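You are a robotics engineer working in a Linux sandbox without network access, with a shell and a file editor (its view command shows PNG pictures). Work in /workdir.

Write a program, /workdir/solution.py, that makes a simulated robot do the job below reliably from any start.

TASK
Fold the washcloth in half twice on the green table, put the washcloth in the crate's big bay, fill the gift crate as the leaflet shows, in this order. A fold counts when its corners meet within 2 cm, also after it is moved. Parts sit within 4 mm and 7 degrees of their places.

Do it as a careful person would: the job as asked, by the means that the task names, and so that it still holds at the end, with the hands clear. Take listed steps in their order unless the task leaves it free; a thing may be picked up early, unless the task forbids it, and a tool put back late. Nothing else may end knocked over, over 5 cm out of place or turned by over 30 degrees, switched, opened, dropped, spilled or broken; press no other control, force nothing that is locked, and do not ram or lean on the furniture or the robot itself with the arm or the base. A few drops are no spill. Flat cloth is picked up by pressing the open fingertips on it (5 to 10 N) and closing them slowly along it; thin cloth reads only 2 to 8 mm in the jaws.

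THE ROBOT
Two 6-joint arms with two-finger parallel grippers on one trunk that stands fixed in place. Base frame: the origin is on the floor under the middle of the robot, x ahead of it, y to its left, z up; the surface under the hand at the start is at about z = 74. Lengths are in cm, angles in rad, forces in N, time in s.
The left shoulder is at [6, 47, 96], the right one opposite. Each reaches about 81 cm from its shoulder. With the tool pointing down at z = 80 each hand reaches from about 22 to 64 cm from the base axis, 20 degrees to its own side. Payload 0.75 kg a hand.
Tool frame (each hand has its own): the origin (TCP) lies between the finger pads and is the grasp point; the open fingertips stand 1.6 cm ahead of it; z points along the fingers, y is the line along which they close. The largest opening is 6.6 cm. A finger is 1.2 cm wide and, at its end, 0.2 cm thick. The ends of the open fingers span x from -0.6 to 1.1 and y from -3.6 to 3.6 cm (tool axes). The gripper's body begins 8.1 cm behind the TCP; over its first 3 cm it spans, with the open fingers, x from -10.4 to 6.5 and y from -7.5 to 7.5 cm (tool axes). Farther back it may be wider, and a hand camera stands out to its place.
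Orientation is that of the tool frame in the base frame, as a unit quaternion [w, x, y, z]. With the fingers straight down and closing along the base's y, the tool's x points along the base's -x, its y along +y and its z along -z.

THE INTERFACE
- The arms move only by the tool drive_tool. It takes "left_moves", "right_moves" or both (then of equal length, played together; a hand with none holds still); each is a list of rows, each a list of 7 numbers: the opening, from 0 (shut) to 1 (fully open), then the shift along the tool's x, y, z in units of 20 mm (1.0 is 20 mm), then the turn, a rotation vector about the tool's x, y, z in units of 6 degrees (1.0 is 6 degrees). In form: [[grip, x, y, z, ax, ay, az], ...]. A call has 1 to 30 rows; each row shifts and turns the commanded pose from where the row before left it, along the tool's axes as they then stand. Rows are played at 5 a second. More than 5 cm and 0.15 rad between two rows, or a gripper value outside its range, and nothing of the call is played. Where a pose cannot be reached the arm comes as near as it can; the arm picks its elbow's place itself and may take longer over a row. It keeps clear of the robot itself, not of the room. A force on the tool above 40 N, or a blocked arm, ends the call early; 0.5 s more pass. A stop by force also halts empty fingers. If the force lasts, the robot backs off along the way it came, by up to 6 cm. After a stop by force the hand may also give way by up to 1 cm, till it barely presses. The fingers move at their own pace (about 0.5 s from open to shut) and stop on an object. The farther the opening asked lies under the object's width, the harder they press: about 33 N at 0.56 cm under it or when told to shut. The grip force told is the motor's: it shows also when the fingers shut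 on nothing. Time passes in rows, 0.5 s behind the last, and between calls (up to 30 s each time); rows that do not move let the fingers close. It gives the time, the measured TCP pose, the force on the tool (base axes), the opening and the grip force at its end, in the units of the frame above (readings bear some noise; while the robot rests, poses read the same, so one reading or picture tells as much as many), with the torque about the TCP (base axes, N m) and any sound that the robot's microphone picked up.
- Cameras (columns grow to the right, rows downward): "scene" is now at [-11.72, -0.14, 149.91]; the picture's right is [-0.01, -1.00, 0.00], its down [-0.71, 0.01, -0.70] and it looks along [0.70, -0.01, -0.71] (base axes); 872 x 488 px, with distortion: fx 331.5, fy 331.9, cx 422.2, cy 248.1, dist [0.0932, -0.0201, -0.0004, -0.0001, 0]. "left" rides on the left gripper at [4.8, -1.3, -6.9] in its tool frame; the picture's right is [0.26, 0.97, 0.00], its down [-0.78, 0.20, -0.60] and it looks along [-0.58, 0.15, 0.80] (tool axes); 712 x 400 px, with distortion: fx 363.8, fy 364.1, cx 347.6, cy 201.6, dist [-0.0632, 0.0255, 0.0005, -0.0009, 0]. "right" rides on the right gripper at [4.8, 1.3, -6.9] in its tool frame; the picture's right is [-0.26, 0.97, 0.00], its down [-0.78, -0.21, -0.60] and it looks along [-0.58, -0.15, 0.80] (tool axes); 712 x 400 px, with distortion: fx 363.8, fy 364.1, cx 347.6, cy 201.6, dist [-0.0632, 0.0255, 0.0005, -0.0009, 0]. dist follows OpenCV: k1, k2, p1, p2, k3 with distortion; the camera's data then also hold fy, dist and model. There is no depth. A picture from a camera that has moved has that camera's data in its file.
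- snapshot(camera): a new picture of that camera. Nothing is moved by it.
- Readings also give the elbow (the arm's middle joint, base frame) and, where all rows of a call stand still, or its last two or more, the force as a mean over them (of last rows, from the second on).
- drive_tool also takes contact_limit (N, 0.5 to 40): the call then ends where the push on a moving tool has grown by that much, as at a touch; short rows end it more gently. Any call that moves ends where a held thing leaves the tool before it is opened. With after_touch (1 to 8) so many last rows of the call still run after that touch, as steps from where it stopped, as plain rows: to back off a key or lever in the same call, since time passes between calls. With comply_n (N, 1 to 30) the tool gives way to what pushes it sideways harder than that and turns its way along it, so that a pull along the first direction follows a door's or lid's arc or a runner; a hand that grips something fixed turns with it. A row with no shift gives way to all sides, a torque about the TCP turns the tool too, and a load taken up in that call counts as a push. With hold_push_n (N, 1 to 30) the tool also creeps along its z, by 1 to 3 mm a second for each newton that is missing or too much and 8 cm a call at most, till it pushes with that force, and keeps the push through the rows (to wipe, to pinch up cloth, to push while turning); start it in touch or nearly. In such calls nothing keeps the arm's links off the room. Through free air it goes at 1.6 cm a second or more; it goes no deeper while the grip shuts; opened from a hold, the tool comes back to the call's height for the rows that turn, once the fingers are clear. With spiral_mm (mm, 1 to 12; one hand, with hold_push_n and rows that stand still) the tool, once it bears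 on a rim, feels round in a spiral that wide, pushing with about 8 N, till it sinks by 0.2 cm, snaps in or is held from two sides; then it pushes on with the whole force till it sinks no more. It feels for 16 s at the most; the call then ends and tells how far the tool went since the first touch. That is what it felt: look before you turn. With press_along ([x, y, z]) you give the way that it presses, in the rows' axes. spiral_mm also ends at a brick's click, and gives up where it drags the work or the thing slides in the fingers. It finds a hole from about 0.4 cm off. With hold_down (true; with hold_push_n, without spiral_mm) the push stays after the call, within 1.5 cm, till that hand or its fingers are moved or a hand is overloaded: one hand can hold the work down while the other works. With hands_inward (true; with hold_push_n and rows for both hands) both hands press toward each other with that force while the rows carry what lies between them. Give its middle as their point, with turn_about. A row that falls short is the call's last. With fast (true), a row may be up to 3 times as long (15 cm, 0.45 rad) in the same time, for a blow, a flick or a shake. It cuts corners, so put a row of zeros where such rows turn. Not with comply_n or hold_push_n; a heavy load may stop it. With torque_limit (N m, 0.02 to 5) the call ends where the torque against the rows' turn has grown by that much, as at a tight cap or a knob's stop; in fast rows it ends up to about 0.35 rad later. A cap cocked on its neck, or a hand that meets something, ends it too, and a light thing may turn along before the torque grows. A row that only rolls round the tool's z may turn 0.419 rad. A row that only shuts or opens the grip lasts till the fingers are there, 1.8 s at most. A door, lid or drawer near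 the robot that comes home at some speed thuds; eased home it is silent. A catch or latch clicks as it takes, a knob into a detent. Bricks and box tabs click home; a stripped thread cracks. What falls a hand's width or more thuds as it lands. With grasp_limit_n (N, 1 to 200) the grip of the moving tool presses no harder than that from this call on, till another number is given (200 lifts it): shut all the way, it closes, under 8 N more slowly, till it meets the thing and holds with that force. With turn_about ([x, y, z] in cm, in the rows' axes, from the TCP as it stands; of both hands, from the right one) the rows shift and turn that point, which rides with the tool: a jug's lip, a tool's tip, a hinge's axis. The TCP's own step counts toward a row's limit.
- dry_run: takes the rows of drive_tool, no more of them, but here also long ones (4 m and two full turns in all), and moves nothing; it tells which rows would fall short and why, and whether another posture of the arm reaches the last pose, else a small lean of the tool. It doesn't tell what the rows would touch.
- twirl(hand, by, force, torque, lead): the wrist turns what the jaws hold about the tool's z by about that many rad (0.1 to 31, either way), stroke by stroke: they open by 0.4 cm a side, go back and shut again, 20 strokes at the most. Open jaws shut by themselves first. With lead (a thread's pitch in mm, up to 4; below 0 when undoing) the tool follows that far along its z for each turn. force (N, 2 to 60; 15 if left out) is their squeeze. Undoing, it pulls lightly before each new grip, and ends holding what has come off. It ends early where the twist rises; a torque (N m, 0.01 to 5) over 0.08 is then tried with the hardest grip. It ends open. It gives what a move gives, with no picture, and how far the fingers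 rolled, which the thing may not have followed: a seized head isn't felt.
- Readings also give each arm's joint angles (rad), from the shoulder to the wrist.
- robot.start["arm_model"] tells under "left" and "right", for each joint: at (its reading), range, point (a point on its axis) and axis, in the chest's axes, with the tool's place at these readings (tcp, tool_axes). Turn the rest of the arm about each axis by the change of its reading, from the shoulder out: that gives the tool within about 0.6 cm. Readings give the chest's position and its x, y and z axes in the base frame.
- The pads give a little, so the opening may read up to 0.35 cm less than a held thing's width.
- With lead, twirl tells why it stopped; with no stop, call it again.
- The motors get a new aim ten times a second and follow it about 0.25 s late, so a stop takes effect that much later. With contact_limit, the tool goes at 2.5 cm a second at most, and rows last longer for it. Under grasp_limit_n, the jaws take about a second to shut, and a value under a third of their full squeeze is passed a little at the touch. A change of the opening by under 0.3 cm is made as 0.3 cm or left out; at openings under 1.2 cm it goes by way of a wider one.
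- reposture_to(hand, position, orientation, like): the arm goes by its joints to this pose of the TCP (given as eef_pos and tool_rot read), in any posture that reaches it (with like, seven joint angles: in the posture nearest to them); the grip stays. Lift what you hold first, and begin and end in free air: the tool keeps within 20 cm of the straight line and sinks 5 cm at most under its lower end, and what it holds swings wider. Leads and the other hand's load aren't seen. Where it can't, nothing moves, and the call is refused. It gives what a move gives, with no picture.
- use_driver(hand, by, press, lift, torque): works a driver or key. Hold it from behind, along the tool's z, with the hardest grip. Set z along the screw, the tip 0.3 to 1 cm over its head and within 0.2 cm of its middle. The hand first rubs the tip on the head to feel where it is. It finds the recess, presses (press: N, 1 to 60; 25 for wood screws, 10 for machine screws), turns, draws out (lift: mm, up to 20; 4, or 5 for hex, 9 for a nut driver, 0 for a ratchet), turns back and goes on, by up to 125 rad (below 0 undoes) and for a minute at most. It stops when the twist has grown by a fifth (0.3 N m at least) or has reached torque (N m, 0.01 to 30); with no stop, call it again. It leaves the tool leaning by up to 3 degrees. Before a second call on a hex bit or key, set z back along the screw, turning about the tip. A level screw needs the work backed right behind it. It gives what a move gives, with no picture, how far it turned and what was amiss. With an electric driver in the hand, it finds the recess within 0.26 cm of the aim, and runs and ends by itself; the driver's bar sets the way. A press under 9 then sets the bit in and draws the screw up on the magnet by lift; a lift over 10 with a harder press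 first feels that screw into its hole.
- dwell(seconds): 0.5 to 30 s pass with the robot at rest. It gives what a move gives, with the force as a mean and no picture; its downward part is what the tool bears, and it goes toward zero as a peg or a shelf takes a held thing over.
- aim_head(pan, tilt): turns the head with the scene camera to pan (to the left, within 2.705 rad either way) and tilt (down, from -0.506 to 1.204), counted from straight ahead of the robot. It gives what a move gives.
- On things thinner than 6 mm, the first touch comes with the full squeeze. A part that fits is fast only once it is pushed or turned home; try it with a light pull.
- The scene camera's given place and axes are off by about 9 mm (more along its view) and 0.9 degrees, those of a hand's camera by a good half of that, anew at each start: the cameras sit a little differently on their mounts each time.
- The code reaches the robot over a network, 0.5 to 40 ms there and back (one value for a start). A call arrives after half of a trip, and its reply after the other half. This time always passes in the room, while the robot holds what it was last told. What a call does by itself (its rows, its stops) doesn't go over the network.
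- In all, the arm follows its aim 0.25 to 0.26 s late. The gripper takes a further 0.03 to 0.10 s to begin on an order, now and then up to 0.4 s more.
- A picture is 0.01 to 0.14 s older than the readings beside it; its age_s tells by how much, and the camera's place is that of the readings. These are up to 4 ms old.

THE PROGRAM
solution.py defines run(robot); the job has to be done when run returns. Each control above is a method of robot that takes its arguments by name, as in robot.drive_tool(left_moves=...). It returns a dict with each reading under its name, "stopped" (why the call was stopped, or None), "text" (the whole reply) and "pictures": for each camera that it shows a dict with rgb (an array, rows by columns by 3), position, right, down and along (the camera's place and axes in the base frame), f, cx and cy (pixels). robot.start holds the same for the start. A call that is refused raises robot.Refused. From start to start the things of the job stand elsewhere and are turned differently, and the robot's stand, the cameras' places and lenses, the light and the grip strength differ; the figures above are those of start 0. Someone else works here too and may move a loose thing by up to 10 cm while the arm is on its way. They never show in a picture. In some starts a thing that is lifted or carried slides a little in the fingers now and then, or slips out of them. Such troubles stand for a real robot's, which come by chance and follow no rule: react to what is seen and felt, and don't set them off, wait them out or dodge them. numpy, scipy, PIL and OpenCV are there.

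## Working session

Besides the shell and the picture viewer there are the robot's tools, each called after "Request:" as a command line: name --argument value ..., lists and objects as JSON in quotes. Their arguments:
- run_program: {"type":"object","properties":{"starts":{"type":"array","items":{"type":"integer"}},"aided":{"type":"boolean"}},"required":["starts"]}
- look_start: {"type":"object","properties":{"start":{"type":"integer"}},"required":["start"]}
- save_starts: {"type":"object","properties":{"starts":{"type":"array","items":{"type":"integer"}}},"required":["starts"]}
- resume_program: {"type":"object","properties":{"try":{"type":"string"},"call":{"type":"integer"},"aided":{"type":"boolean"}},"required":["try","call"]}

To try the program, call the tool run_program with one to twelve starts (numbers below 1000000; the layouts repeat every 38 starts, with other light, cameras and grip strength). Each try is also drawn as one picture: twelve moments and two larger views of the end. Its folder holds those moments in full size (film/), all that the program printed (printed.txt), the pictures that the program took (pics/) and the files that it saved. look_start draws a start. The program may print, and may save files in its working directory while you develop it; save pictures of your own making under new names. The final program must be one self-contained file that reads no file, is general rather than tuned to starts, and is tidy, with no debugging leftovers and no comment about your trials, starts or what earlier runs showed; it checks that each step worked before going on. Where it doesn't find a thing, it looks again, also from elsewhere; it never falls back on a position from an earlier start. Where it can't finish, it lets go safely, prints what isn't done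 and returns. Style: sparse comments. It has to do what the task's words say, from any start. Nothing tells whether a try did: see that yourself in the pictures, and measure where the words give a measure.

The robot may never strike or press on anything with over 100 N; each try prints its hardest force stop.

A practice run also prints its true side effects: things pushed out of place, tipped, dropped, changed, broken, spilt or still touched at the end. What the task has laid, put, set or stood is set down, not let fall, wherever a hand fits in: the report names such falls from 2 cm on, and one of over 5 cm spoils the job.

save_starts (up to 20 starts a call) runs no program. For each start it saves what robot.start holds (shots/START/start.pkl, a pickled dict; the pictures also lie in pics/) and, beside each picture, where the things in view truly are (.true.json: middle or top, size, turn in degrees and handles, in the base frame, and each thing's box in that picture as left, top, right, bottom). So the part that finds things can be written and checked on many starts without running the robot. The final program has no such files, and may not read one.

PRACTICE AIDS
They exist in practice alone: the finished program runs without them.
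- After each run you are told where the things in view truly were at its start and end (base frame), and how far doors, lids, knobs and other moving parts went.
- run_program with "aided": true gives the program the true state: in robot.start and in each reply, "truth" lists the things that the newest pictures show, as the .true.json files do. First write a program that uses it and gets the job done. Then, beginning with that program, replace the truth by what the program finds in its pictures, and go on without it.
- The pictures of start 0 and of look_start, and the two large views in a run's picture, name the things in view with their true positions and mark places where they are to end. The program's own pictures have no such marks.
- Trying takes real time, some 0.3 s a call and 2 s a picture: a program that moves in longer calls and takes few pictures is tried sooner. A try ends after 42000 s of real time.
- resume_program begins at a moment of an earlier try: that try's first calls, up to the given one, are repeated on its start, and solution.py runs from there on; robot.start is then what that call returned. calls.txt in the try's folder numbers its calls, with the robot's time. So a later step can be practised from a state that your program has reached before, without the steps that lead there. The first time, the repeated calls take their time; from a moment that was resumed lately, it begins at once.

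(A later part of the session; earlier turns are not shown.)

```bash
cd /workdir && cat src/a_base.py src/c_robot.py
```

```text
import numpy as np
import cv2
from scipy.spatial import cKDTree
from scipy.spatial.transform import Rotation

TABLE = 74.0
DOWN = np.diag([-1.0, 1.0, -1.0])
SIDE = {"left": 1.0, "right": -1.0}
X, Y, Z = np.eye(3)


def vec(*v):
    return np.array(v, float)


def unit(v):
    return v / (np.linalg.norm(v, axis=-1, keepdims=True) + 1e-12)


def rexp(v):
    return cv2.Rodrigues(np.asarray(v, float))[0]


def rlog(R):
    return Rotation.from_matrix(R).as_rotvec()


def rx(deg):
    return rexp(X * np.radians(deg))


def ry(deg):
    return rexp(Y * np.radians(deg))


def rz(deg):
    return rexp(Z * np.radians(deg))


def pose(p=(0, 0, 0), R=np.eye(3)):
    T = np.eye(4)
    T[:3, :3], T[:3, 3] = R, p
    return T


def inv(T):
    return pose(-T[:3, :3].T @ T[:3, 3], T[:3, :3].T)


def apply(T, P):
    return np.asarray(P, float) @ T[:3, :3].T + T[:3, 3]


def twist(v):
    return pose(v[:3], rexp(v[3:]))


def untwist(T):
    return np.r_[T[:3, 3], rlog(T[:3, :3])]


def shifted(T, d):
    return pose(T[:3, 3] + d, T[:3, :3])


def blend(A, B, t):
    R = A[:3, :3] @ rexp(t * rlog(A[:3, :3].T @ B[:3, :3]))
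    return pose(A[:3, 3] + t * (B[:3, 3] - A[:3, 3]), R)
from src.b_vision import *


# Arms

LOW = vec(-3.054, -1.815, 0.035, -3.054, -1.833, -3.054)
HIGH = vec(3.054, 1.222, 3.107, 3.054, 2.199, 3.054)
EASY_LOW = vec(-1.7, -1.3, 0.5, -1.7, 0.3, -2.93)
EASY_HIGH = vec(1.7, 1.15, 2.8, 1.7, 2.12, 2.93)
UPPER, FORE, HAND = vec(5.955, 0, 30), 30.0, 19.97
OPEN = 6.6
FINGER_LINES = (((0.877, 0.244, 1.45), (1.62, 1.802, -2.2)), ((0.3, -0.016, 1.516), (-0.3, -0.013, 1.494)),
                ((-0.139, -0.005, 1.45), (-1.956, 0.496, -3.6)))
FINGER_HULLS = (
    [(0.85, -0.02, 1.55), (0.85, 0.25, 1.55), (-0.2, -0.02, 1.55), (-0.2, 0.25, 1.55), (1.7, 1.95, -2.5),
     (1.9, 0.45, -3.6), (1.9, 2.3, -3.6), (-2.6, 0.6, -5.4), (-2.6, 2.3, -5.4)],
    [(x, y, z) for y in (0.45, 2.55) for x, z in ((1.9, -3.6), (2.6, -4.35), (2.9, -5.2), (2.7, -6.2), (-2.6, -6.2))])


def lattice(x0, x1, y0, y1, z0, z1, step=1.4):
    """Points on a box's surface."""
    axes = [np.linspace(a, b, int(np.ceil((b - a) / step)) + 1) for a, b in ((x0, x1), (y0, y1), (z0, z1))]
    P = np.stack(np.meshgrid(*axes), -1).reshape(-1, 3)
    return P[((P == P.min(0)) | (P == P.max(0))).any(1)]


FINGER = np.array([(x, y, z) for z in np.linspace(1.6, -8, 17)
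                   for x in np.linspace(np.interp(-z, (-1.6, 3.6, 5), (-0.6, -2.1, -2.8)),
                                        np.interp(-z, (-1.6, 3.6, 5), (0.9, 1.9, 2.9)), 4)
                   for y in (np.interp(-z, (0, 3.6), (0, 0.4)), np.interp(-z, (-1.6, 3.6), (0.27, 2.5)))])
PALM = np.vstack([lattice(-3.6, 3.6, -7.5, 7.5, -11.1, -8.1), lattice(3.3, 6.5, -3, 3, -9, -5.8),
                  lattice(-10.4, -3.6, -2.6, 2.6, -15, -8.3)])


class Trouble(Exception):
    pass


def shoulder(name):
    return vec(6, 47 * SIDE[name], 96)


def links(name, q):
    s = -SIDE[name]
    T = pose(shoulder(name), rexp(Z * s * q[0]))
    out = [T]
    for p, turn in ((0 * Z, Y * q[1]), (UPPER, Y * q[2]), (FORE * Z, Z * s * q[3]), (0 * Z, Y * q[4]),
                    (HAND * Z, Z * s * q[5])):
        T = T @ pose(p, rexp(turn))
        out.append(T)
    return out


def forward(name, q):
    return links(name, q)[-1]


def inverse(name, T):
    s = -SIDE[name]
    w = T[:3, 3] - HAND * T[:3, 2] - shoulder(name)
    upper, bend = np.linalg.norm(UPPER), np.arctan2(UPPER[0], UPPER[2])
    c = (w @ w - upper ** 2 - FORE ** 2) / (2 * upper * FORE)
    elbow = np.arccos(np.clip(c, -1, 1))
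    lean = np.arctan2(np.hypot(w[0], w[1]), w[2]) - np.arctan2(FORE * np.sin(elbow), upper + FORE * np.cos(elbow))
    pan = np.arctan2(w[1], w[0])
    W = (rexp(Z * pan) @ rexp(Y * (lean + elbow))).T @ T[:3, :3]
    return vec(s * pan, lean - bend, elbow + bend, s * np.arctan2(W[1, 2], W[0, 2]),
               np.arccos(np.clip(W[2, 2], -1, 1)), s * np.arctan2(W[2, 1], -W[2, 0]))


def slopes(f, n, h=1e-4):
    """Twist of the pose f(x), in its own frame, for each part of x near 0."""
    back = inv(f(np.zeros(n)))
    return np.array([untwist(back @ f(h * e)) for e in np.eye(n)]).T / h


class Arm:
    """An arm whose poses are true ones: the readings' errors, once estimated, are taken out."""

    def __init__(self, name):
        self.name, self.side = name, SIDE[name]
        self.error = np.zeros(18)
        along, right = unit(vec(-0.577, 0.153 * self.side, 0.802)), unit(vec(0.256 * self.side, 0.967, 0))
        down = unit(np.cross(along, right))
        self.mount = pose((4.76, -1.26 * self.side, -7.0), np.c_[np.cross(down, along), down, along])
        self.way, self.trim = np.zeros(6), np.zeros(6)
        self.opening = OPEN
        self.travel, self.load = np.zeros(6), np.zeros((0, 3))
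        self.q = self.aim = self.command = self.width = self.force = None
        self.lost = True

    def read(self, reply):
        q = np.delete(np.array(reply[self.name + "_joint angles"], float), 2)
        T = forward(self.name, q)
        J = T[:3, :3] @ slopes(lambda d: forward(self.name, q + d), 6)[:3]
        self.q = q + J.T @ np.linalg.solve(J @ J.T + 100 * np.eye(3), reply[self.name + "_eef_pos"] - T[:3, 3])
        self.width = reply[self.name + "_grip_width"]
        self.force = np.array(reply[self.name + "_wrist_force"], float)

    def base(self, error):
        return pose(shoulder(self.name)) @ twist(error[:6]) @ pose(-shoulder(self.name))

    def tool(self, q=None, error=None):
        error = self.error if error is None else error
        return self.base(error) @ forward(self.name, (self.q if q is None else q) + error[6:12] + error[12:])

    def camera(self):
        return self.tool() @ self.mount

    def target(self):
        return self.tool(self.aim)

    def joints(self, T):
        return inverse(self.name, inv(self.base(self.error)) @ T) - self.error[6:12] - self.error[12:]

    def reaches(self, T, spare=0.0):
        q = self.joints(T)
        return bool((q > EASY_LOW + spare).all() and (q < EASY_HIGH - spare).all())

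    def order(self, q):
        """The pose to command so that the joints, with their sag and friction, come to q."""
        reach = np.linalg.norm((links(self.name, q)[3][:3, 3] - shoulder(self.name))[:2])
        sag = vec(0, -0.45 * reach, -5.5, 0, -3, 0)
        friction = vec(1.6, 0.8 + 0.23 * reach, 5.3, 2.6, 3.5, 2.0)
        self.way = np.where(np.abs(q - self.aim) > 7e-4, np.sign(q - self.aim), self.way)
        self.travel += np.abs(q - self.aim)
        self.aim = q
        return forward(self.name, np.clip(q + (sag + friction * self.way) / 1000 + self.trim, LOW + 0.02, HIGH - 0.02))

    def line(self, *poses, start=None, step=3.0, turn=0.1):
        """Joint angles, a row apart, along straight lines through the poses."""
        start = self.aim if start is None else start
        path, A = [], self.tool(start)
        for B in poses:
            d = untwist(inv(A) @ B)
            n = int(max(np.linalg.norm(d[:3]) / step, np.linalg.norm(d[3:]) / turn)) + 1
            path += [self.joints(blend(A, B, (i + 1) / n)) for i in range(n)]
            A = B
        steps = np.abs(np.diff([start, *path], axis=0))
        if steps.max() > 0.6 or np.min(path, 0)[2] < 0.25 or (np.abs(np.array(path)[:, [3, 5]]) > 3.03).any():
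            raise Trouble(f"the {self.name} arm cannot follow a path")
        return path

    def swing(self, goal, start=None, step=3.0, turn=0.1):
        """Joint angles, a row apart, as the joints turn evenly to those of goal."""
        start = self.aim if start is None else start
        T = [self.tool(start + (goal - start) * t) for t in np.linspace(0, 1, 7)]
        d = np.array([untwist(inv(a) @ b) for a, b in zip(T, T[1:])])
        n = int(6 * max(np.linalg.norm(d[:, :3], axis=1).max() / step, np.linalg.norm(d[:, 3:], axis=1).max() / turn))
        return [start + (goal - start) * t for t in np.linspace(0, 1, n + 2)[1:]]

    def finger_points(self, points, width=None):
        half = Y * (self.width if width is None else width) / 2
        return [(np.array(points, float) + half) * (1, s, 1) for s in (-1, 1)]

    def hull(self, q, width=None):
        """Points of the hand and forearm, each with a radius, in the base frame."""
        frames = [self.base(self.error) @ T for T in links(self.name, q + self.error[6:12] + self.error[12:])]
        P = apply(frames[5], np.vstack([*self.finger_points(FINGER, self.opening if width is None else width), PALM,
                                        self.load]))
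        wrist = frames[3][:3, 3]
        spine = np.vstack([np.linspace(apply(frames[5], -13 * Z), wrist, 3), np.linspace(wrist, frames[2][:3, 3], 9)])
        return np.vstack([P, spine]), np.r_[np.zeros(len(P)), np.full(len(spine), 4.5)]

    def mask_fingers(self, view):
        mask = np.zeros((view.h, view.w), np.uint8)
        for hull in FINGER_HULLS:
            for P in self.finger_points(hull):
                C = apply(inv(self.mount), P)
                C[:, 2] = np.maximum(C[:, 2], 0.3)
                C = (C[:, None] + np.linspace(0, 1, 9)[:, None, None, None] * (C[None] - C[:, None])).reshape(-1, 3)
                uv = view.project(C[np.hypot(C[:, 0], C[:, 1]) < 1.7 * C[:, 2]])
                if len(uv) > 2:
                    cv2.fillConvexPoly(mask, cv2.convexHull(uv.round().astype(np.int32)), 1)
        view.free = cv2.dilate(mask, np.ones((7, 7), np.uint8)) == 0

    def fit_mount(self, view):
        """Finds how the camera sits on the hand from the outline of the open fingers."""
        view.free[:] = True
        P, D, step = [], [], []
        for (a, b), n, sign in zip(np.array(FINGER_LINES), (30, 8, 30), (-1, 1, 1)):
            for s, p in zip((-1, 1), self.finger_points(a + np.linspace(0.03, 1, n)[:, None] * (b - a))):
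                P.append(p)
                D.append(np.tile(unit(b - a) * (1, s, 1), (n, 1)))
                step.append(np.full((n, 3), 60.0 * s * sign))
        edges = np.vstack(P), np.vstack(D), np.vstack(step)
        J = slopes(lambda d: inv(self.mount @ twist(d)), 6)
        cov = J @ np.diag(vec(0.4, 0.4, 0.65, 0.006, 0.006, 0.006) ** 2) @ J.T
        nominal = inv(self.mount)
        fits = [fit_edges(view, M, edges, cov) for M in search_edges(view, nominal, edges, cov)]
        M, _, share = max(fits, key=lambda fit: fit[2])
        if share > 0.7:
            self.mount = inv(fit_edges(view, M, edges, cov, (2, 1.5, 1), nominal)[0])
        return share > 0.7


class Body:
    """Both arms and the cameras."""

    def __init__(self, robot):
        self.robot = robot
        self.left, self.right = self.arms = Arm("left"), Arm("right")
        self.tones = {}
        for arm in self.arms:
            arm.read(robot.start)
            arm.aim, arm.command = arm.q, forward(arm.name, arm.q)

    def note(self, *words):
        pass

    def call(self, control, **arguments):
        reply = getattr(self.robot, control)(**arguments)
        for arm in self.arms:
            arm.read(reply)
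        return reply

    def look(self, arm=None):
        name = arm.name if arm else "scene"
        view = View(self.robot.snapshot(camera=name)["pictures"][name])
        if arm:
            arm.mask_fingers(view)
        tone, share = view.table_tone()
        if share > self.tones.get(name, (0, -1))[1]:
            self.tones[name] = tone, share
        view.arm = arm
        view.sort_colours(self.tones[name][0])
        return view

    def anchor(self, arm):
        """Rows are relative; a move by the joints tells again where the commanded pose lies."""
        arm.aim, arm.trim = arm.q, np.zeros(6)
        T = arm.order(arm.q)
        x, y, z, w = Rotation.from_matrix(T[:3, :3]).as_quat().tolist()
        try:
            self.call("reposture_to", hand=arm.name, position=T[:3, 3].tolist(), orientation=[w, x, y, z])
        except self.robot.Refused:
            return
        arm.command, arm.lost = T, False

    def play(self, paths, openings=None, **options):
        """Plays joint paths of one or both arms together. Gives why it stopped early, or None."""
        count = max(map(len, paths.values()))
        for first in range(0, count, 30):
            moves = {}
            for arm, path in paths.items():
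                rows = moves[arm.name + "_moves"] = []
                for i in range(first, min(first + 30, count)):
                    if openings and arm in openings:
                        arm.opening = openings[arm][min(i, len(openings[arm]) - 1)]
                    T = arm.order(path[min(i, len(path) - 1)])
                    d = untwist(inv(arm.command) @ T)
                    d /= max(1, np.linalg.norm(d[:3]) / 4.9, np.linalg.norm(d[3:]) / 0.148)
                    arm.command = arm.command @ twist(d)
                    rows.append(np.r_[np.clip(arm.opening / OPEN, 0, 1), d[:3] / 2, d[3:] / np.radians(6)].tolist())
            stopped = self.call("drive_tool", **moves, **options)["stopped"]
            for arm in paths:
                if stopped or np.abs(arm.q - arm.aim).max() > 0.15:
                    arm.aim, arm.command, arm.lost = arm.q, forward(arm.name, arm.q), True
                    stopped = stopped or "fell short"
            if stopped:
                return stopped
        return None

    def go(self, arm, *poses, step=3.0, turn=0.1):
        return self.play({arm: arm.line(*poses, step=step, turn=turn)})

    def settle(self, goals, within=0.1, tries=4):
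        """In free air, trims the commands until the tools rest at their goals."""
        for _ in range(tries):
            paths = {}
            for arm, T in goals.items():
                miss = untwist(inv(arm.tool()) @ T)
                if np.linalg.norm(miss[:3]) + 8 * np.linalg.norm(miss[3:]) > within:
                    arm.trim = np.clip(arm.trim + np.clip(arm.aim - arm.q, -0.02, 0.02), -0.04, 0.04)
                    arm.aim = arm.q
                    paths[arm] = arm.line(T)
            if not paths or self.play(paths):
                return

    def grip(self, arm, opening, rows=2, **options):
        return self.play({arm: [arm.aim] * rows}, {arm: [opening]}, **options)
```

```bash
cd /workdir && cat src/d_world.py src/e_setup.py
```

```text
from src.c_robot import *


# Where things are

CRATE = Shape([(-10.2, 10.2, -17.1, 17.1, 0, 0.6, "wood"), (-9.6, 9.6, -3.7, -3.1, 0.6, 5.2, "wood"),
               (-10.2, -9.6, -17.1, 17.1, 0, 5.2, "wood"), (9.6, 10.2, -17.1, 17.1, 0, 5.2, "wood"),
               (-9.6, 9.6, -17.1, -16.5, 0, 5.2, "wood"), (-9.6, 9.6, 16.5, 17.1, 0, 5.2, "wood")])
RACK_BASE = (-10.4, 10.4, -5.6, 5.6, 0, 1.4, "rack")
RACK = Shape([RACK_BASE, (-9.5, 9.5, 4.35, 4.65, 0.4, 4.6, "purple"), (-9.5, 3.1, -0.15, 0.15, 0.4, 4.6, "purple"),
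              (-9.5, 3.1, -4.65, -4.35, 0.4, 4.6, "purple"), (4.7, 9.7, -2.3, -2.1, 0.4, 6.0, "card")])
JARS = {paint: Shape(tubes=[(2.5, 0, 7.1, paint), (1.25, 7.1, 9.8, paint)]) for paint in ("orange", "blue")}
JARS |= {paint: Shape(tubes=[(2.6, 0, top, paint)])
         for paint, top in (("pink", 7.4), ("green", 7.4), ("white", 6.4), ("black", 6.4))}
LEAFLET = Shape([(0, 1, -21, 21, 0, 28.2, "card")], step=5)
PLAY = np.radians((0.06, 0.1, 0.1, 0.3, 0.3, 0.3))
PARTS = {"scene": slice(0, 6), "crate": slice(6, 9), "rack": slice(9, 12), "left": slice(12, 30), "right": slice(30, 48)}


def on_plane(view, camera, uv, z):
    d = view.rays(uv) @ camera[:3, :3].T
    return camera[:3, 3] + d * ((z - camera[2, 3]) / np.minimum(d[..., 2:], -0.05))


def blobs(mask, least=30):
    """Outlines of a mask's patches, the largest first."""
    found = cv2.findContours(mask.astype(np.uint8), cv2.RETR_EXTERNAL, cv2.CHAIN_APPROX_NONE)[0]
    return [c[:, 0].astype(float) for c in sorted(found, key=cv2.contourArea, reverse=True) if cv2.contourArea(c) > least]


def rectangle(P):
    """Middle, length, width and the long side's angle of the smallest rectangle round points."""
    middle, (a, b), angle = cv2.minAreaRect(P[:, :2].astype(np.float32))
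    return vec(*middle), max(a, b), min(a, b), np.radians(angle + 90 * (b > a))


def locate_jar(view, camera, paint, spots):
    """The spot on which a jar's colour best fills its outline without spilling over, and the score."""
    tubes = JARS[paint].tubes
    spots = spots[view.shows(camera, spots + Z * (tubes[-1][2] - 0.3), paint) > 0.5]
    if not len(spots):
        return None, 0.0
    ahead = unit((spots - camera[:3, 3]) * (1, 1, 0))
    frames = np.stack([ahead, np.cross(Z, ahead), np.broadcast_to(Z, ahead.shape)], 1)
    turn = np.linspace(0, 2 * np.pi, 8, endpoint=False)
    inside = [(0.75 * r * np.cos(a), 0.75 * r * np.sin(a), z) for r, _, top, _ in tubes for a in turn
              for z in (top - 0.1, top - 1.2)]
    r, _, top, _ = tubes[-1]
    outside = [((r + 0.9) * np.cos(a), (r + 0.9) * np.sin(a), top + 0.2) for a in np.linspace(-1, 1, 5)]
    outside += [(0, s * (tubes[0][0] + 0.8), tubes[0][2] - d) for s in (-1, 1) for d in (0, 1, 2)]
    foot = [(0, s * 1.6, z) for s in (-1, 0, 1) for z in (0.8, 2, 3.2)]
    def share(P, *paints):
        return view.shows(camera, spots[:, None] + np.array(P) @ frames, *paints).mean(1)

    score = share(inside, paint) - share(outside, paint) - 0.5 * share(foot, "table") + 0.2 * share(outside, "table")
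    return spots[score.argmax()], score.max()


def table_spots(x0, x1, y0, y1, step):
    return np.stack(np.meshgrid(np.arange(x0, x1, step), np.arange(y0, y1, step), [TABLE]), -1).reshape(-1, 3)


class World:
    """A Kalman filter over the crate, the rack and the errors of the scene camera and both arms."""

    def __init__(self, body):
        self.body = body
        arm = np.r_[0.4, 0.4, 0.4, np.radians((0.45, 0.45, 0.45, 0.8, 1, 1, 1.5, 1.5, 2.5)), PLAY]
        self.x = np.zeros(48)
        self.cov = np.diag(np.r_[0.6, 0.6, 1.0, [0.01] * 3, np.zeros(6), arm, arm] ** 2)
        for arm in body.arms:
            arm.error = self.x[PARTS[arm.name]]
        self.shapes = {"crate": CRATE, "rack": RACK}
        self.found, self.jars, self.leaflet = set(), {}, None
        self.front = self.right_end = None

    def solids(self, *without):
        """Everything known to stand on the table, as shapes and their poses."""
        things = {name: (self.shapes[name], self.place(name)) for name in self.found}
        things |= {paint: (JARS[paint], pose(p)) for paint, p in self.jars.items()}
        if self.leaflet is not None:
            things["leaflet"] = LEAFLET, self.leaflet
        return [thing for name, thing in things.items() if name not in without]

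    def clearance(self, P, radius=0.0, without=(), floor=True):
        """How near points come to things; up to 3 cm is told."""
        radius = np.broadcast_to(radius, len(P))
        least = min(3.0, (P[:, 2] - radius).min() - TABLE) if floor else 3.0
        for shape, T in self.solids(*without):
            Q = apply(inv(T), P)
            near = np.linalg.norm(Q - shape.middle, axis=1) - radius < shape.radius + least
            if near.any():
                least = min(least, (shape.distance(Q[near]) - radius[near]).min())
        return least

    def place(self, name, x=None):
        x, y, yaw = (self.x if x is None else x)[PARTS[name]]
        return pose((x, y, TABLE), rexp(Z * yaw))

    def camera(self, view, x=None):
        x = self.x if x is None else x
        if view.arm:
            return view.arm.tool(error=x[PARTS[view.arm.name]]) @ view.arm.mount
        return view.told @ twist(x[PARTS["scene"]])

    def reset(self, name, value, doubt):
        part = PARTS[name]
        self.x[part] = value
        self.cov[part], self.cov[:, part] = 0, 0
        self.cov[part, part] = np.diag(vec(*doubt) ** 2)

    def age(self):
        """The play in a joint is forgotten as the joint moves."""
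        for arm in self.body.arms:
            i = np.arange(48)[PARTS[arm.name]][12:]
            keep = np.exp(-arm.travel / 0.12 - arm.travel.max() / 1.0)
            self.x[i] *= keep
            self.cov[i] *= keep[:, None]
            self.cov[:, i] *= keep
            self.cov[i, i] += (1 - keep ** 2) * PLAY ** 2
            arm.travel = np.zeros(6)

    def relation(self, view, name):
        """A thing's pose in the camera as a function of the state, its slopes, and the doubt about it."""
        def seen(x):
            return inv(self.camera(view, x)) @ self.place(name, x)

        H = slopes(lambda d: seen(self.x + d), 48)
        J = slopes(lambda d: twist(d) @ seen(self.x), 6)
        noise = J @ np.diag(vec(0.03, 0.03, 0.06, 0.001, 0.001, 0.001) ** 2) @ J.T
        return seen, H, H @ self.cov @ H.T + noise

    def match(self, view, name, others=()):
        self.age()
        seen, _, cov = self.relation(view, name)
        shape, T, expected = self.shapes[name], self.place(name), seen(self.x)
        return match_shape(view, shape, T, expected, cov, others)

    def observe(self, view, name, others=(), least=0.5):
        """Takes in what a picture shows of the crate or the rack. Tells whether it was where expected."""
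        M, info, share = self.match(view, name, others)
        self.body.note("observe", name, view.arm and view.arm.name, share, untwist(inv(self.relation(view, name)[0](self.x)) @ M))
        if share < least:
            return False
        start = self.x.copy()
        for _ in range(3):
            seen, H, cov = self.relation(view, name)
            gain = self.cov @ H.T @ np.linalg.inv(cov)
            self.x[:] = start + gain @ (untwist(inv(seen(self.x)) @ M) + H @ (self.x - start))
        self.cov -= gain @ (cov - np.linalg.inv(info + np.linalg.inv(cov))) @ gain.T
        self.cov = (self.cov + self.cov.T) / 2
        return True

    def find(self, view, name, others=()):
        """Finds the crate or the rack anywhere in a picture."""
        paints, height, size, turn = {"crate": (("wood",), 3.0, (35, 24), np.pi / 2),
                                      "rack": (("wood", "purple"), 1.5, (22, 14), 0)}[name]
        mask = cv2.morphologyEx(view.mask(*paints).astype(np.uint8), cv2.MORPH_CLOSE, np.ones((3, 3)))
        mask = cv2.morphologyEx(mask, cv2.MORPH_OPEN, np.ones((5, 5)))
        before, tries = (self.x.copy(), self.cov.copy()), []
        for outline in blobs(mask, 300)[:4]:
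            middle, length, width, yaw = rectangle(on_plane(view, self.camera(view), outline, TABLE + height))
            for half in (0, np.pi) if np.abs(vec(length, width) / size - 1).max() < 0.35 else ():
                value = (*middle, (yaw + turn + half + np.pi) % (2 * np.pi) - np.pi)
                self.reset(name, value, (1.5, 1.5, 0.08))
                tries.append((self.match(view, name, others)[2], value))
        if tries:
            self.reset(name, max(tries)[1], (1.5, 1.5, 0.08))
            if self.observe(view, name, others):
                self.found.add(name)
                return True
        self.x[:], self.cov = before
        return False

    def find_table(self, view):
        """The green table's near edge and its right end."""
        spots = table_spots(15, 100, -95, 45, 0.5).reshape(280, 170, 3)
        green = view.shows(self.camera(view), spots, "table", "cloth") > 0.5
        self.front = spots[0, np.argmax(green[130:230].mean(0) > 0.5), 0]
        self.right_end = spots[np.argmax(green[:, 30:].mean(1) > 0.4), 0, 1]

    def find_leaflet(self, view):
        """The leaflet is a tent whose white front rises from the table."""
        camera, best = self.camera(view), 0.6
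        across = np.linspace(-20, 20, 9)
        probes = (([(0.25, y, 0.7) for y in across], "white", 0.2), ([(-0.9, y, 0) for y in across], "table", 0.25),
                  ([(0.36 * z, y, z) for y in across for z in (4, 10, 20)], "white", 0.35),
                  ([(0.36 * z, y, z) for y in (-21.8, 21.8) for z in (2, 5)], "table", 0.2))
        spots = table_spots(45, 95, -35, 40, 0.7)
        spots = spots[view.shows(camera, spots + 2 * Z + 0.7 * X, "table") < 0.5]
        for yaw in range(-30, 31, 2) if len(spots) else ():
            score = sum(weight * view.shows(camera, spots[:, None] + np.array(P) @ rz(yaw).T, paint).mean(1)
                        for P, paint, weight in probes)
            if score.max() > best:
                best, self.leaflet = score.max(), pose(spots[score.argmax()], rz(yaw) @ ry(20))

    def find_jar(self, view, paint, near=None, within=12.0):
        """Looks for a jar on the green table, or round a place, and takes note of where it stands."""
        camera = self.camera(view)
        spots = table_spots(self.front, 100, self.right_end, 30, 0.5) if near is None else \
            table_spots(near[0] - within, near[0] + within, near[1] - within, near[1] + within, 0.4)
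        for shape, T in self.solids(*JARS):
            spots = spots[shape.distance(apply(inv(T), spots + 0.3 * Z)) > 1.5]
        if self.leaflet is not None:
            Q = apply(inv(self.leaflet), spots)
            spots = spots[(Q[:, 0] < 0) | (np.abs(Q[:, 1]) > 22)]
        spot, score = locate_jar(view, camera, paint, spots)
        self.body.note("jar", paint, spot, score)
        if score < 0.6:
            return False
        T, cov = pose(spot), np.diag(vec(0.5, 0.5, 0.1, 1e-3, 1e-3, 1e-3) ** 2)
        M, _, share = match_shape(view, JARS[paint], T, inv(camera) @ T, cov, self.solids(paint))
        self.body.note("fit", (camera @ M)[:3, 3], share)
        self.jars[paint] = vec(*(camera @ M)[:2, 3], TABLE) if share > 0.4 else spot
        return True
from src.d_world import *


# Getting ready

PLATFORM = Shape([(-30, 18.3, -60, 60, 0, 83.1, "black")], step=50)


def facing(yaw, lean=0.0):
    """Fingers down, camera looking toward yaw; a lean swings the fingertips that way."""
    return rz(yaw) @ ry(-lean) @ DOWN


def tip_pose(p, R):
    return pose(p - 1.6 * R[:, 2], R)


def bearing(arm, p):
    d = vec(*p[:2]) - shoulder(arm.name)[:2]
    return np.degrees(np.arctan2(d[1], d[0]))


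def vantage(arm, target, R, distance, spot=(0, -0.3)):
    """The tool's pose from which the hand's camera shows a target at a spot of its picture."""
    return pose(target - distance * R @ arm.mount[:3, :3] @ unit(vec(*spot, 1)) - R @ arm.mount[:3, 3], R)


class Setup:
    def __init__(self, robot):
        self.body = Body(robot)
        self.world = World(self.body)
        self.left, self.right = self.arms = self.body.arms

    def room(self, arm, q, width=None, without=(), floor=True):
        P, radius = arm.hull(q, width)
        return min(self.world.clearance(P, radius, without, floor), (PLATFORM.distance(P) - radius).min())

    def fits(self, arm, poses, width=None, without=(), least=0.3):
        """Tells whether an arm reaches all the poses and touches nothing there but the table."""
        return all(arm.reaches(T, 0.02) for T in poses) and all(
            self.room(arm, arm.joints(T), width, without, False) > least for T in poses)

    def apart(self, q_left, q_right):
        (P, r), (Q, s) = self.left.hull(q_left), self.right.hull(q_right)
        thin = cKDTree(P[r == 0]).query(Q)[0] - s
        thick = np.linalg.norm(P[r > 0][:, None] - Q, axis=2) - r[r > 0][:, None] - s
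        return min(thin.min(), thick.min())

    def raised(self, arm, T, height):
        """Joint angles for a pose higher up, and nearer or more upright where it has to be."""
        back = unit((shoulder(arm.name) - T[:3, 3]) * (1, 1, 0))
        up = shifted(T, Z * max(0, height - T[2, 3]))
        upright = pose(up[:3, 3], rexp(np.cross(T[:3, 2], -Z)) @ T[:3, :3])
        poses = (shifted(blend(up, upright, t), back * d) for d in range(0, 20, 2) for t in (0, 0.3, 0.6, 1))
        return arm.joints(next((U for U in poses if arm.reaches(U)), T))

    def route(self, arm, goal, without=()):
        """The lowest of a few ways to a goal that keeps clear of things."""
        here, end = arm.target(), arm.joints(goal)
        ends = [(T[:3, 3], self.room(arm, q, None, without)) for T, q in ((here, arm.aim), (goal, end))]
        ways = []
        for height in (0, 84, 89, 94, 100, 107):
            stops = [arm.aim] + [self.raised(arm, T, height) for T in (here, goal) if T[2, 3] < height - 1] + [end]
            spare = min(self.room(arm, q, None, without) - min(
                [2.0] + [room - 0.2 + 0.15 * np.linalg.norm(arm.tool(q)[:3, 3] - p) for p, room in ends])
                for a, b in zip(stops, stops[1:]) for q in arm.swing(b, a, step=2.0))
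            ways.append((spare, [q for a, b in zip(stops, stops[1:]) for q in arm.swing(b, a, step=4.0, turn=0.135)]))
            if spare >= 0:
                break
        spare, path = max(ways, key=lambda way: way[0])
        if spare < -1.0:
            raise Trouble(f"the {arm.name} arm has no free way")
        return path

    def travel(self, goals, without=()):
        for arm in goals:
            if arm.lost:
                self.body.anchor(arm)
        paths = {arm: self.route(arm, goal, without) for arm, goal in goals.items()}
        stopped = self.body.play(paths)
        if stopped:
            raise Trouble(f"an arm was stopped on its way ({stopped})")

    def sweep(self, keys, step=1.5, **options):
        """Moves hands in step with each other along straight lines through their poses."""
        paths = {arm: [] for arm in keys}
        chains = {arm: [arm.target(), *poses] for arm, poses in keys.items()}
        for legs in zip(*(zip(chain, chain[1:]) for chain in chains.values())):
            moves = np.array([untwist(inv(A) @ B) for A, B in legs])
            n = int(max(np.linalg.norm(moves[:, :3], axis=1).max() / step,
                        np.linalg.norm(moves[:, 3:], axis=1).max() / 0.12)) + 1
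            for arm, (A, B) in zip(keys, legs):
                paths[arm] += [arm.joints(blend(A, B, (i + 1) / n)) for i in range(n)]
        return self.body.play(paths, **options)

    def park(self, *arms):
        self.travel({arm: pose((36, 45 * arm.side, 101), DOWN) for arm in arms or self.arms})

    def inspect(self, name, views):
        """Lets hands look at the crate or the rack: views gives each a target and a heading."""
        goals = {}
        for arm, (target, yaw) in views.items():
            poses = (vantage(arm, target, facing(yaw, lean), 30) for lean in range(0, 40, 5))
            goals[arm] = next((T for T in poses if arm.reaches(T)), None)
        goals = {arm: T for arm, T in goals.items() if T is not None}
        if goals:
            self.travel(goals)
        return [self.world.observe(self.body.look(arm), name[arm]) for arm in goals]

    def prepare(self):
        body, world = self.body, self.world
        self.park()
        body.call("aim_head", pan=-0.1, tilt=0.85)
        for arm in self.arms:
            for yaw in (25, -25, None):
                if arm.fit_mount(body.look(arm)):
                    break
                if yaw is None:
                    raise Trouble(f"the {arm.name} camera does not show the fingers")
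                self.travel({arm: pose((40, 35 * arm.side, 96), facing(yaw, -15))})
        view = body.look()
        for name in ("crate", "rack"):
            if not world.find(view, name):
                raise Trouble(f"the {name} was not found")
        world.find_table(view)
        world.find_leaflet(view)
        for paint in JARS:
            world.find_jar(view, paint)
        crate, rack = (apply(world.place(name), 3 * Z) for name in ("crate", "rack"))
        for yaw in (0, 80, -80):
            self.inspect({self.left: "rack", self.right: "crate"}, {self.left: (rack, -yaw), self.right: (crate, yaw)})
        self.park(self.right)
        self.inspect({self.left: "crate"}, {self.left: (crate + 10 * Y, -70)})
        self.park(self.left)
```

```bash
cd /workdir && cat src/f_cloth.py t21.py spy.py off.py res.sh build.sh
```

```text
from src.e_setup import *


# The washcloth

SHEET = 29.6
SKEW = 28
STRIP = np.array([(x, y, z) for y in np.linspace(-15.4, 15.4, 22) for x in np.linspace(-2, 21, 17)
                  for z in ((0.5,) if x < 14 else (1.2, 5))])


def sharp_corner(P, corner, inward):
    """Where the two edges that leave a corner of an outline meet."""
    lines = []
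    for turn in (45, -45):
        d = rz(turn)[:2, :2] @ inward
        n = vec(-d[1], d[0])
        along, off, fit = (P - corner) @ d, (P - corner) @ n, vec(0, 0)
        for within in (1.5, 0.6, 0.25):
            m = (along > 1) & (along < 6) & (np.abs(off - np.polyval(fit, along)) < np.minimum(within, 0.8 * along))
            if m.sum() < 15 or np.ptp(along[m]) < 1.5:
                return corner
            fit = np.polyfit(along[m], off[m], 1)
        lines.append((n - fit[0] * d, fit[1]))
    return corner + np.linalg.solve([line[0] for line in lines], [line[1] for line in lines])


def squared(P):
    """The frame of the smallest rectangle round an outline, its x most nearly ahead, and the outline in it."""
    middle, _, _, yaw = rectangle(P)
    T = pose((*middle, TABLE), rexp(Z * ((yaw + np.pi / 4) % (np.pi / 2) - np.pi / 4)))
    return T, apply(inv(T), P)


def ends(Q, row, within=1.2):
    """The right and the left end of an outline along one of its rows; NaN where it does not show."""
    y = Q[np.abs(Q[:, 0] - row) < within, 1]
    return [np.median(y[m]) if m.sum() > 3 else np.nan for m in (y < y.min(initial=99) + 0.8, y > y.max(initial=-99) - 0.8)]


def edge_pose(T, row, y, height, roll, lean):
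    """Fingertips at a place of the frame T, closing along its y; a roll swings them that way."""
    return T @ tip_pose(vec(row, y, height), rx(roll) @ facing(0, lean))


def edge_pinch(T, row, edge, lean, opening, bunch, heights, rolls):
    """Poses for a pinch in which one finger pins the cloth while the other pushes its edge up against it."""
    return [edge_pose(T, row, edge - 0.55 + (opening + k * (opening - bunch)) / 2, np.interp(k, (0, 1), heights),
                      np.interp(k, (0, 1), rolls), lean) for k in np.linspace(0, 1, 11)]


def second_fold(T, row, right, middle, lean):
    """Poses that pinch the strip's right end, and those that carry it over to the left end."""
    pinch = edge_pinch(T, row, right, lean, 5.4, 0.9, (0.3, 0.4), (4, 8))
    pin = right + 4.85
    stop = 2 * middle - pin - 0.4
    way = ((pin + 3, 6, 10), (middle, 9, 18), (stop - 4, 6, 27), (stop, 2.6, 30))
    return pinch, [edge_pose(T, row + 0.3, y, height, roll, lean) for y, height, roll in way]


def drape_way(arm, T, half, lean):
    """Poses that lay the hanging cloth down toward the robot; a flat descent keeps its edges from tucking in."""
    return [T @ tip_pose(vec(x, arm.side * half, height), ry(-tilt) @ facing(-90 * arm.side, lean))
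            for x, height, tilt in ((18, 14.8, 15), (9.6, 11.8, 25), (0, 1.2, 30))]


class Folding(Setup):
    def outline(self, height, bare=False):
        """The cloth's outline in the scene camera's picture; with bare, only where the table shows beside it."""
        view = self.body.look()
        mask = cv2.morphologyEx(view.mask("cloth").astype(np.uint8), cv2.MORPH_OPEN, np.ones((3, 3)))
        if mask.sum() < 300:
            return np.zeros((0, 3))
        warm = view.img[..., 0] + view.img[..., 1] - 2 * view.img[..., 2]
        level = (np.median(warm[mask > 0]) + np.median(warm[view.mask("table")])) / 2
        warm = np.where(cv2.dilate(mask, np.ones((5, 5))) > 0, warm, 0)
        warm = np.where(cv2.morphologyEx(mask, cv2.MORPH_CLOSE, np.ones((7, 7))) > 0, np.maximum(warm, level + 20), warm)
        uv = (blobs(cv2.resize(warm.astype(np.float32), None, fx=3, fy=3) > level, 0)[0] - 1) / 3
        if bare:
            uv = uv[view.sample(uv, cv2.blur(view.mask("table").astype(np.float32), (7, 7))) > 0.2]
        return on_plane(view, self.world.camera(view), uv, TABLE + height)

    def pinch(self, poses, outline, opening, bunch, push, least):
        """Presses the open fingertips on the cloth, closes them along it and lifts. Tells whether all hands hold."""
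        body = self.body
        above = {arm: shifted(T[0], 3.2 * Z) for arm, T in poses.items()}
        for arm in poses:
            arm.opening = opening
        self.travel(above)
        body.settle(above, 0.2)
        now = self.outline(outline[0, 2] - TABLE, bare=True)
        if len(now) < 50 or np.median(cKDTree(outline).query(now)[0]) > 0.5:
            return False
        stopped = self.sweep({arm: T[:1] for arm, T in poses.items()}, 0.8)
        stopped = stopped or body.play({arm: [arm.aim] * 4 for arm in poses}, hold_push_n=push)
        stopped = stopped or body.play({arm: [arm.joints(U) for U in T[1:] + T[-1:]] for arm, T in poses.items()},
                                       {arm: [*np.linspace(opening, bunch, 11)[1:], 0] for arm in poses},
                                       hold_push_n=push)
        body.note("pinch", stopped, [(untwist(inv(T[-1]) @ arm.tool())[:3], arm.width) for arm, T in poses.items()])
        if stopped or min(arm.width for arm in poses) < least:
            body.play({arm: [arm.aim] * 2 for arm in poses}, {arm: [opening] for arm in poses})
        stopped = self.sweep({arm: [shifted(T[-1], 3.5 * Z)] for arm, T in poses.items()}, 1.2) or stopped
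        for arm in poses:
            body.anchor(arm)
        body.note("lifted", stopped, [arm.width for arm in poses])
        return not stopped and all(least <= arm.width < bunch + 1 for arm in poses)

    def strip_places(self):
        """Frames in which the cloth can be laid down as a strip and folded again, the roomiest first."""
        world, places = self.world, []
        crate = apply(world.place("crate"), 17.1 * Y)
        finger = np.array([(x, -18.7, 5) for x in (4.5, 6.5, 8.5)])
        for yaw in range(-20, 21, 5):
            for x in np.arange(27.5, 44, 1.5):
                for y in crate[1] + np.arange(16, 24, 0.4):
                    T = pose((x, y, TABLE), rz(yaw))
                    P = apply(T, STRIP)
                    if P[:, 0].min() > world.front + 1:
                        room = min(1.5, world.clearance(P, floor=False),
                                   world.clearance(apply(T, finger), floor=False) + 0.1)
                        places.append((room - 0.015 * abs(yaw) - 0.03 * x - 0.02 * y, room, T))
        for _, room, T in sorted(places, key=lambda place: -place[0]):
            if room > -0.5 and self.second_plan(T, 6.8, -15.4, 0) is not None:
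                yield T

    def second_plan(self, T, row, right, middle):
        for least in (0.2, -0.4):
            for lean in (5, 15, 25):
                pinch, way = second_fold(T, row, right, middle, lean)
                if self.fits(self.right, [pinch[0]], 5.4, least=least) and self.fits(
                        self.right, [*way, way[-1] @ pose((0, 2.2, 0)), shifted(way[-1], 2.5 * T[:3, 1])], 1):
                    return pinch, way
        return None

    def drape_plan(self, T, corners):
        """For both hands: poses that pinch the cloth on its middle line, and those that lay it down."""
        for strip in self.strip_places():
            plan = {}
            for arm, (near, far) in ((self.left, corners[[0, 3]]), (self.right, corners[[1, 2]])):
                for inset, lean in ((i, a) for i in (3.5, 4.5, 5.5) for a in (5, 12, 19, 26)):
                    p = (near + far) / 2 - (0.1, arm.side * inset)
                    pinch = [T @ tip_pose(vec(*p, 0.25 + 0.88 * np.sin(np.radians(lean - 5))),
                                          facing(-90 * arm.side - SKEW * max(0, 1 - k / 9), lean)) for k in range(11)]
                    way = [shifted(pinch[-1], 14.5 * Z), *drape_way(arm, strip, SHEET / 2 - inset, lean)]
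                    if self.fits(arm, [pinch[0], pinch[-1]], 5, least=0.5) and self.fits(arm, way, 1):
                        plan[arm] = pinch, way
                        break
            if len(plan) == 2:
                return plan
        raise Trouble("there is no room to fold the washcloth")

    def fold_first(self, outline):
        """Lifts the cloth by its middle line, so that the halves hang together, and lays it down.
        The fingers start askew: that shifts the halves by what the outer one loses in the second fold."""
        T, Q = squared(outline)
        Q = Q[:, :2]
        corners = np.array([sharp_corner(Q, Q[np.argmax(Q @ d)], -unit(vec(*d)))
                            for d in ((-1, 1), (-1, -1), (1, -1), (1, 1))])
        plan = self.drape_plan(T, corners)
        if self.pinch({arm: plan[arm][0] for arm in plan}, outline, 5.0, 0, 9, 0.15):
            if not self.sweep({arm: plan[arm][1][:2] for arm in plan}, 2.0):
                self.sweep({arm: plan[arm][1][2:] for arm in plan})
        self.body.play({arm: [arm.aim] * 3 + arm.line(shifted(arm.target(), 4 * Z), step=1.5) for arm in plan},
                       {arm: [1, 1.8] for arm in plan})

    def fold_second(self, outline):
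        """Carries the strip's right end over until the crease lies on the strip's middle."""
        arm = self.right
        T, Q = squared(outline)
        row = Q[:, 0].max() - 6.7
        (right, _), (_, left), middle = ends(Q, row), ends(Q, row - 3, 2.5), np.mean(ends(Q, row + 4))
        plan = self.second_plan(T, row, right, middle)
        if plan is None:
            raise Trouble("there is no room for the second fold")
        if self.pinch({arm: plan[0]}, outline, 5.4, 0.9, 7, 0.53) and not self.sweep({arm: plan[1]}):
            for _ in range(3):
                Q = apply(inv(T), self.outline(1.2, bare=True))
                crease, end = ends(Q[Q[:, 1] < middle + 4], row + 0.5, 2)[0], ends(Q, row - 3, 2.5)[1]
                short = 2 * (middle + np.nan_to_num(end - left) + 0.15 - crease)
                self.body.note("crease", crease, middle, end - left, short)
                goal = shifted(arm.target(), min(short, 2.5) * T[:3, 1])
                if not short > 0.3 or not arm.reaches(goal @ pose((0, 2.2, 0))):
                    break
                self.sweep({arm: [goal]}, 0.6)
        self.release(arm, 5.0, 1)

    def release(self, arm, opening, side):
        """Opens while the finger that lies on the cloth stays where it is, and draws back."""
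        T, widths = arm.target(), np.linspace(min(arm.width, opening), opening, 5)
        path = [arm.joints(T @ pose(Y * side * (width - widths[0]) / 2)) for width in widths[1:]]
        path += arm.line(arm.tool(path[-1]) @ pose(-7 * Z), start=path[-1])
        self.body.play({arm: path}, {arm: widths[1:]})

    def stow(self, outline):
        """Takes the folded cloth by its last crease and draws it over the crate's rim into the big bay."""
        arm, crate = self.right, self.world.place("crate")
        T, Q = squared(outline)
        for lean in (5, 12, 19, 26):
            pinch = edge_pinch(T, 0, ends(Q, 0)[0], lean, 6.5, 1.6, (0.6, 0.8), (8, 12))
            way = [edge_pose(crate, 0, y, height, roll, lean) for y, height, roll in
                   ((24, 7.3, 10), (14.1, 7.3, 5), (9.1, 4.3, 5), (4.4, 2.1, 8))]
            if self.fits(arm, [pinch[0], pinch[-1], shifted(pinch[-1], 3.5 * Z)], 6.5) and self.fits(arm, way, 1.5):
                break
        else:
            raise Trouble("the folded washcloth is out of reach")
        if self.pinch({arm: pinch}, outline, 6.5, 1.6, 7, 0.7):
            self.sweep({arm: way})
        self.release(arm, 5.6, -1)

    def pack_cloth(self):
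        """Does to the cloth whatever its shape shows to be next."""
        folds = 0
        for _ in range(10):
            self.park()
            outline = self.outline((0.3, 0.8, 1.3)[folds])
            if not len(outline):
                raise Trouble("the washcloth was not found")
            T, Q = squared(outline)
            size = np.ptp(Q[:, :2], axis=0)
            self.body.note("cloth", T[:2, 3], size)
            halved = size < 0.65 * SHEET
            folds = int(halved.sum())
            if folds == 2 and (np.abs(apply(inv(self.world.place("crate")), T[:3, 3])[:2] - (0, 6.7)) < 4).all():
                return
            if (size < np.where(halved, 0.42, 0.85) * SHEET).any() or (halved[1] and not halved[0]):
                raise Trouble("the washcloth lies crumpled")
            (self.fold_first, self.fold_second, self.stow)[folds](outline)
        raise Trouble("the washcloth could not be picked up")
from off import *
import time
for s in range(38):
    job,t=from_truth(s,Folding); w=job.world; w.front=w.x[6]-14.8
    C=np.array(t['washcloth'][0]['own_corners']); T,Q=squared(C)
    Q=Q[:,:2]; corners=np.array([Q[np.argmax(Q@d)] for d in ((-1,1),(-1,-1),(1,-1),(1,1))])
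    t0=time.time()
    try: plan=job.drape_plan(T,corners)
    except Trouble as e: print(s,e); continue
    L,R=job.arms; a,b=(apply(plan[k][1][-1],1.6*Z) for k in (L,R)); yaw=np.degrees(np.arctan2(*(b-a)[:2]*(1,-1)))
    half=[np.linalg.norm(apply(plan[k][0][0],1.6*Z)[:2]-C.mean(0)[:2]) for k in (L,R)]
    S=pose(vec(*(b+unit(a-b)*half[1])[:2],74),rz(yaw)); p2=job.second_plan(S,6.8,-15.4,0)
    print(s,S[:2,3].round(1),round(yaw),'inset',(14.8-np.array(half)).round(1),'lean',[round(np.degrees(np.arccos(-plan[k][0][0][2,2]))) for k in (L,R)],'cloth %.1f'%w.clearance(apply(S,STRIP),floor=False),'f2',p2 and ('%.1f'%job.room(R,R.joints(p2[0][0]),5.4,floor=False),round(np.degrees(np.arccos(-p2[0][0][2,2])))),'%.0fs'%(time.time()-t0),end=' | ' if s%2==0 else '\n')
import pickle, time, traceback, os
np.set_printoptions(precision=2, suppress=True, linewidth=220)
LOG = open('log.txt', 'w'); TIMES = open('times.txt', 'w')
def fmt(w):
    if isinstance(w, (float, np.floating)): return f'{w:.2f}'
    if isinstance(w, np.ndarray): return np.array2string(w, precision=2).replace('\n', '')
    if isinstance(w, (list, tuple)): return '(' + ' '.join(map(fmt, w)) + ')'
    return str(w)
class Spy:
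    def __init__(s, robot): s.r, s.start, s.Refused, s.n, s.last, s.truth = robot, robot.start, robot.Refused, 0, robot.start, {}; s.keep(robot.start)
    def keep(s, r):
        t = r.get('truth')
        if t:
            new = {}
            for x in (t['things'] if isinstance(t, dict) else t): new.setdefault(x['name'], []).append(x)
            s.truth.update(new)
    def __getattr__(s, name):
        def f(**k):
            s.n += 1; t0 = time.time()
            try: r = getattr(s.r, name)(**k)
            except s.Refused as e:
                note('REFUSED', name, e); raise
            s.keep(r); TIMES.write(f"{s.n} {name} {r.get('time', 0):.1f} {time.time() - t0:.1f} {time.time() % 1e4:.0f}\n"); TIMES.flush()
            if 'time' in r: s.last = r
            if r.get('stopped'): note('STOPPED', name, r['stopped'])
            return r
        return f
SPY = [None]
def note(*w):
    LOG.write(f'{SPY[0].n:03d} ' + ' '.join(map(fmt, w)) + '\n'); LOG.flush()
Body.note = lambda self, *w: note(*w)
def checkpoint(job, tag):
    r = job.body.robot; job.body.robot = None
    pickle.dump(job.__dict__, open(f'cp_{tag}.pkl', 'wb')) if False else pickle.dump(dump(job), open(f'cp_{tag}.pkl', 'wb'))
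    job.body.robot = r; note('CHECKPOINT', tag, 'call', r.n)
def dump(job):
    import copy
    plain = lambda o: {k: v for k, v in o.__dict__.items() if is_plain(v)}
    return dict(job=plain(job), world=plain(job.world), body=plain(job.body), arms=[plain(a) for a in job.arms])
def is_plain(v):
    if isinstance(v, dict): return all(is_plain(k) and is_plain(x) for k, x in v.items())
    if isinstance(v, (list, tuple, set)): return all(map(is_plain, v))
    return v is None or isinstance(v, (np.ndarray, np.generic, str, int, float, bool))
def restore(job, path, call):
    d = pickle.loads(path); d['body'].pop('robot', None)
    job.__dict__.update(d['job']); job.world.__dict__.update(d['world']); job.body.__dict__.update(d['body'])
    for a, x in zip(job.arms, d['arms']):
        a.__dict__.update(x); a.error = job.world.x[PARTS[a.name]]
    job.body.robot.n = call
def guarded(f):
    def run(robot):
        SPY[0] = Spy(robot)
        try: f(SPY[0])
        except Exception:
            LOG.write(traceback.format_exc()); LOG.flush(); print(traceback.format_exc()[-300:])
    return run
"""offline helpers: a job from a checkpoint or from the truth, pictures from run folders"""
import glob,json,pickle,importlib,sys
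import numpy as np,cv2
from truth import things
M=importlib.import_module('src.'+sorted(glob.glob('src/[a-z]_*.py'))[-1][4:-3]); globals().update({k:v for k,v in vars(M).items() if k[0]!='_'})
np.set_printoptions(precision=2,suppress=True,linewidth=200)
class Fake:
    Refused=Exception
    def __init__(s,n=0): s.start=pickle.load(open(f'shots/{n}/start.pkl','rb'))
def rundir(run): return sorted(glob.glob(f'runs/{run}*'))[0]
def from_cp(run,tag,cls=None):
    job=(cls or Setup)(Fake()); d=pickle.load(open(f'{rundir(run)}/cp_{tag}.pkl','rb')); d['body'].pop('robot',None)
    job.__dict__.update(d['job']); job.world.__dict__.update(d['world']); job.body.__dict__.update(d['body'])
    for a,x in zip(job.arms,d['arms']): a.__dict__.update(x); a.error=job.world.x[PARTS[a.name]]
    return job
def pic(path):
    p=json.load(open(path[:-4]+'.json')); p['rgb']=cv2.imread(path)[...,::-1]; return p
def view_of(job,run,name):
    v=View(pic(f'{rundir(run)}/pics/{name}.png')); cam=name.split('_')[1]; v.arm=None if cam=='scene' else getattr(job.body,cam)
    if v.arm: v.arm.mask_fingers(v)
    v.sort_colours(job.body.tones[cam][0]); return v
NAMES={'orange':'bath oil bottle','blue':'bath foam bottle','pink':'bath salt jar','green':'body scrub jar','white':'body butter jar','black':'clay mask jar'}
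def mid(t): return np.array(t.get('centre',t.get('top')))
def from_truth(s,cls=None):
    job=(cls or Setup)(Fake(s)); t=things(s); w=job.world
    yaw=lambda n: np.radians([v for k,v in t[n][0].items() if 'yaw' in k or 'turn' in k][0])
    w.x[PARTS['crate']]=*(mid(t["crate's big bay"][0])[:2]-(0,6.7)),0
    if 'divider rack' not in t: t['divider rack']=[dict(t['long divider'][0])]; r=t['divider rack'][0]; r['centre']=mid(r)-rz(r['yaw'])@vec(0,4.5,0)
    w.x[PARTS['rack']]=*mid(t['divider rack'][0])[:2],yaw('divider rack'); w.found={'crate','rack'}
    w.jars={k:vec(*mid(t[n][0])[:2],74) for k,n in NAMES.items() if n in t}
    if 'gift leaflet' in t:
        R=rexp(Z*(yaw('gift leaflet')+np.pi/2)); w.leaflet=pose(vec(*mid(t['gift leaflet'][0])[:2],74)-R@vec(9.7,0,0),R@ry(20))
    for a in job.arms: a.aim=a.q=a.joints(pose((36,45*a.side,101),DOWN))
    return job,t
#!/bin/bash
# res.sh RUN tag : embeds a checkpoint in tmp/res.py
python3 - $1 $2 <<'PY'
import sys,glob,base64,re
d=sorted(glob.glob('runs/'+sys.argv[1]+'*'))[0]
n=re.findall(r'CHECKPOINT '+sys.argv[2]+r' call (\d+)',open(d+'/log.txt').read())[-1]
b=base64.b64encode(open(f'{d}/cp_{sys.argv[2]}.pkl','rb').read()).decode()
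open('tmp/res.py','w').write(f'''BLOB = "{b}"
def resumed(robot, cls):
    import base64
    job = cls.__new__(cls); keep = robot.start
    if 'left_joint angles' not in keep: robot.start = robot.dwell(seconds=0.5)
    job.__init__(robot); restore(job, base64.b64decode(BLOB), {n} + robot.n)
    return job
''')
print('resume',d,'call',n)
PY
#!/bin/bash
# build.sh [extra files...]: concatenates src/*.py (and dev mains) into solution.py
python3 - "$@" <<'PY'
import sys,glob,re
parts=[]
for f in sorted(glob.glob('src/[a-z]_*.py'))+sys.argv[1:]:
    t=''.join(l for l in open(f) if not l.startswith('from src.'))
    parts.append(t.strip('\n'))
open('solution.py','w').write('\n\n\n'.join(parts)+'\n')
PY
python3 -m py_compile solution.py && wc -l solution.py
```

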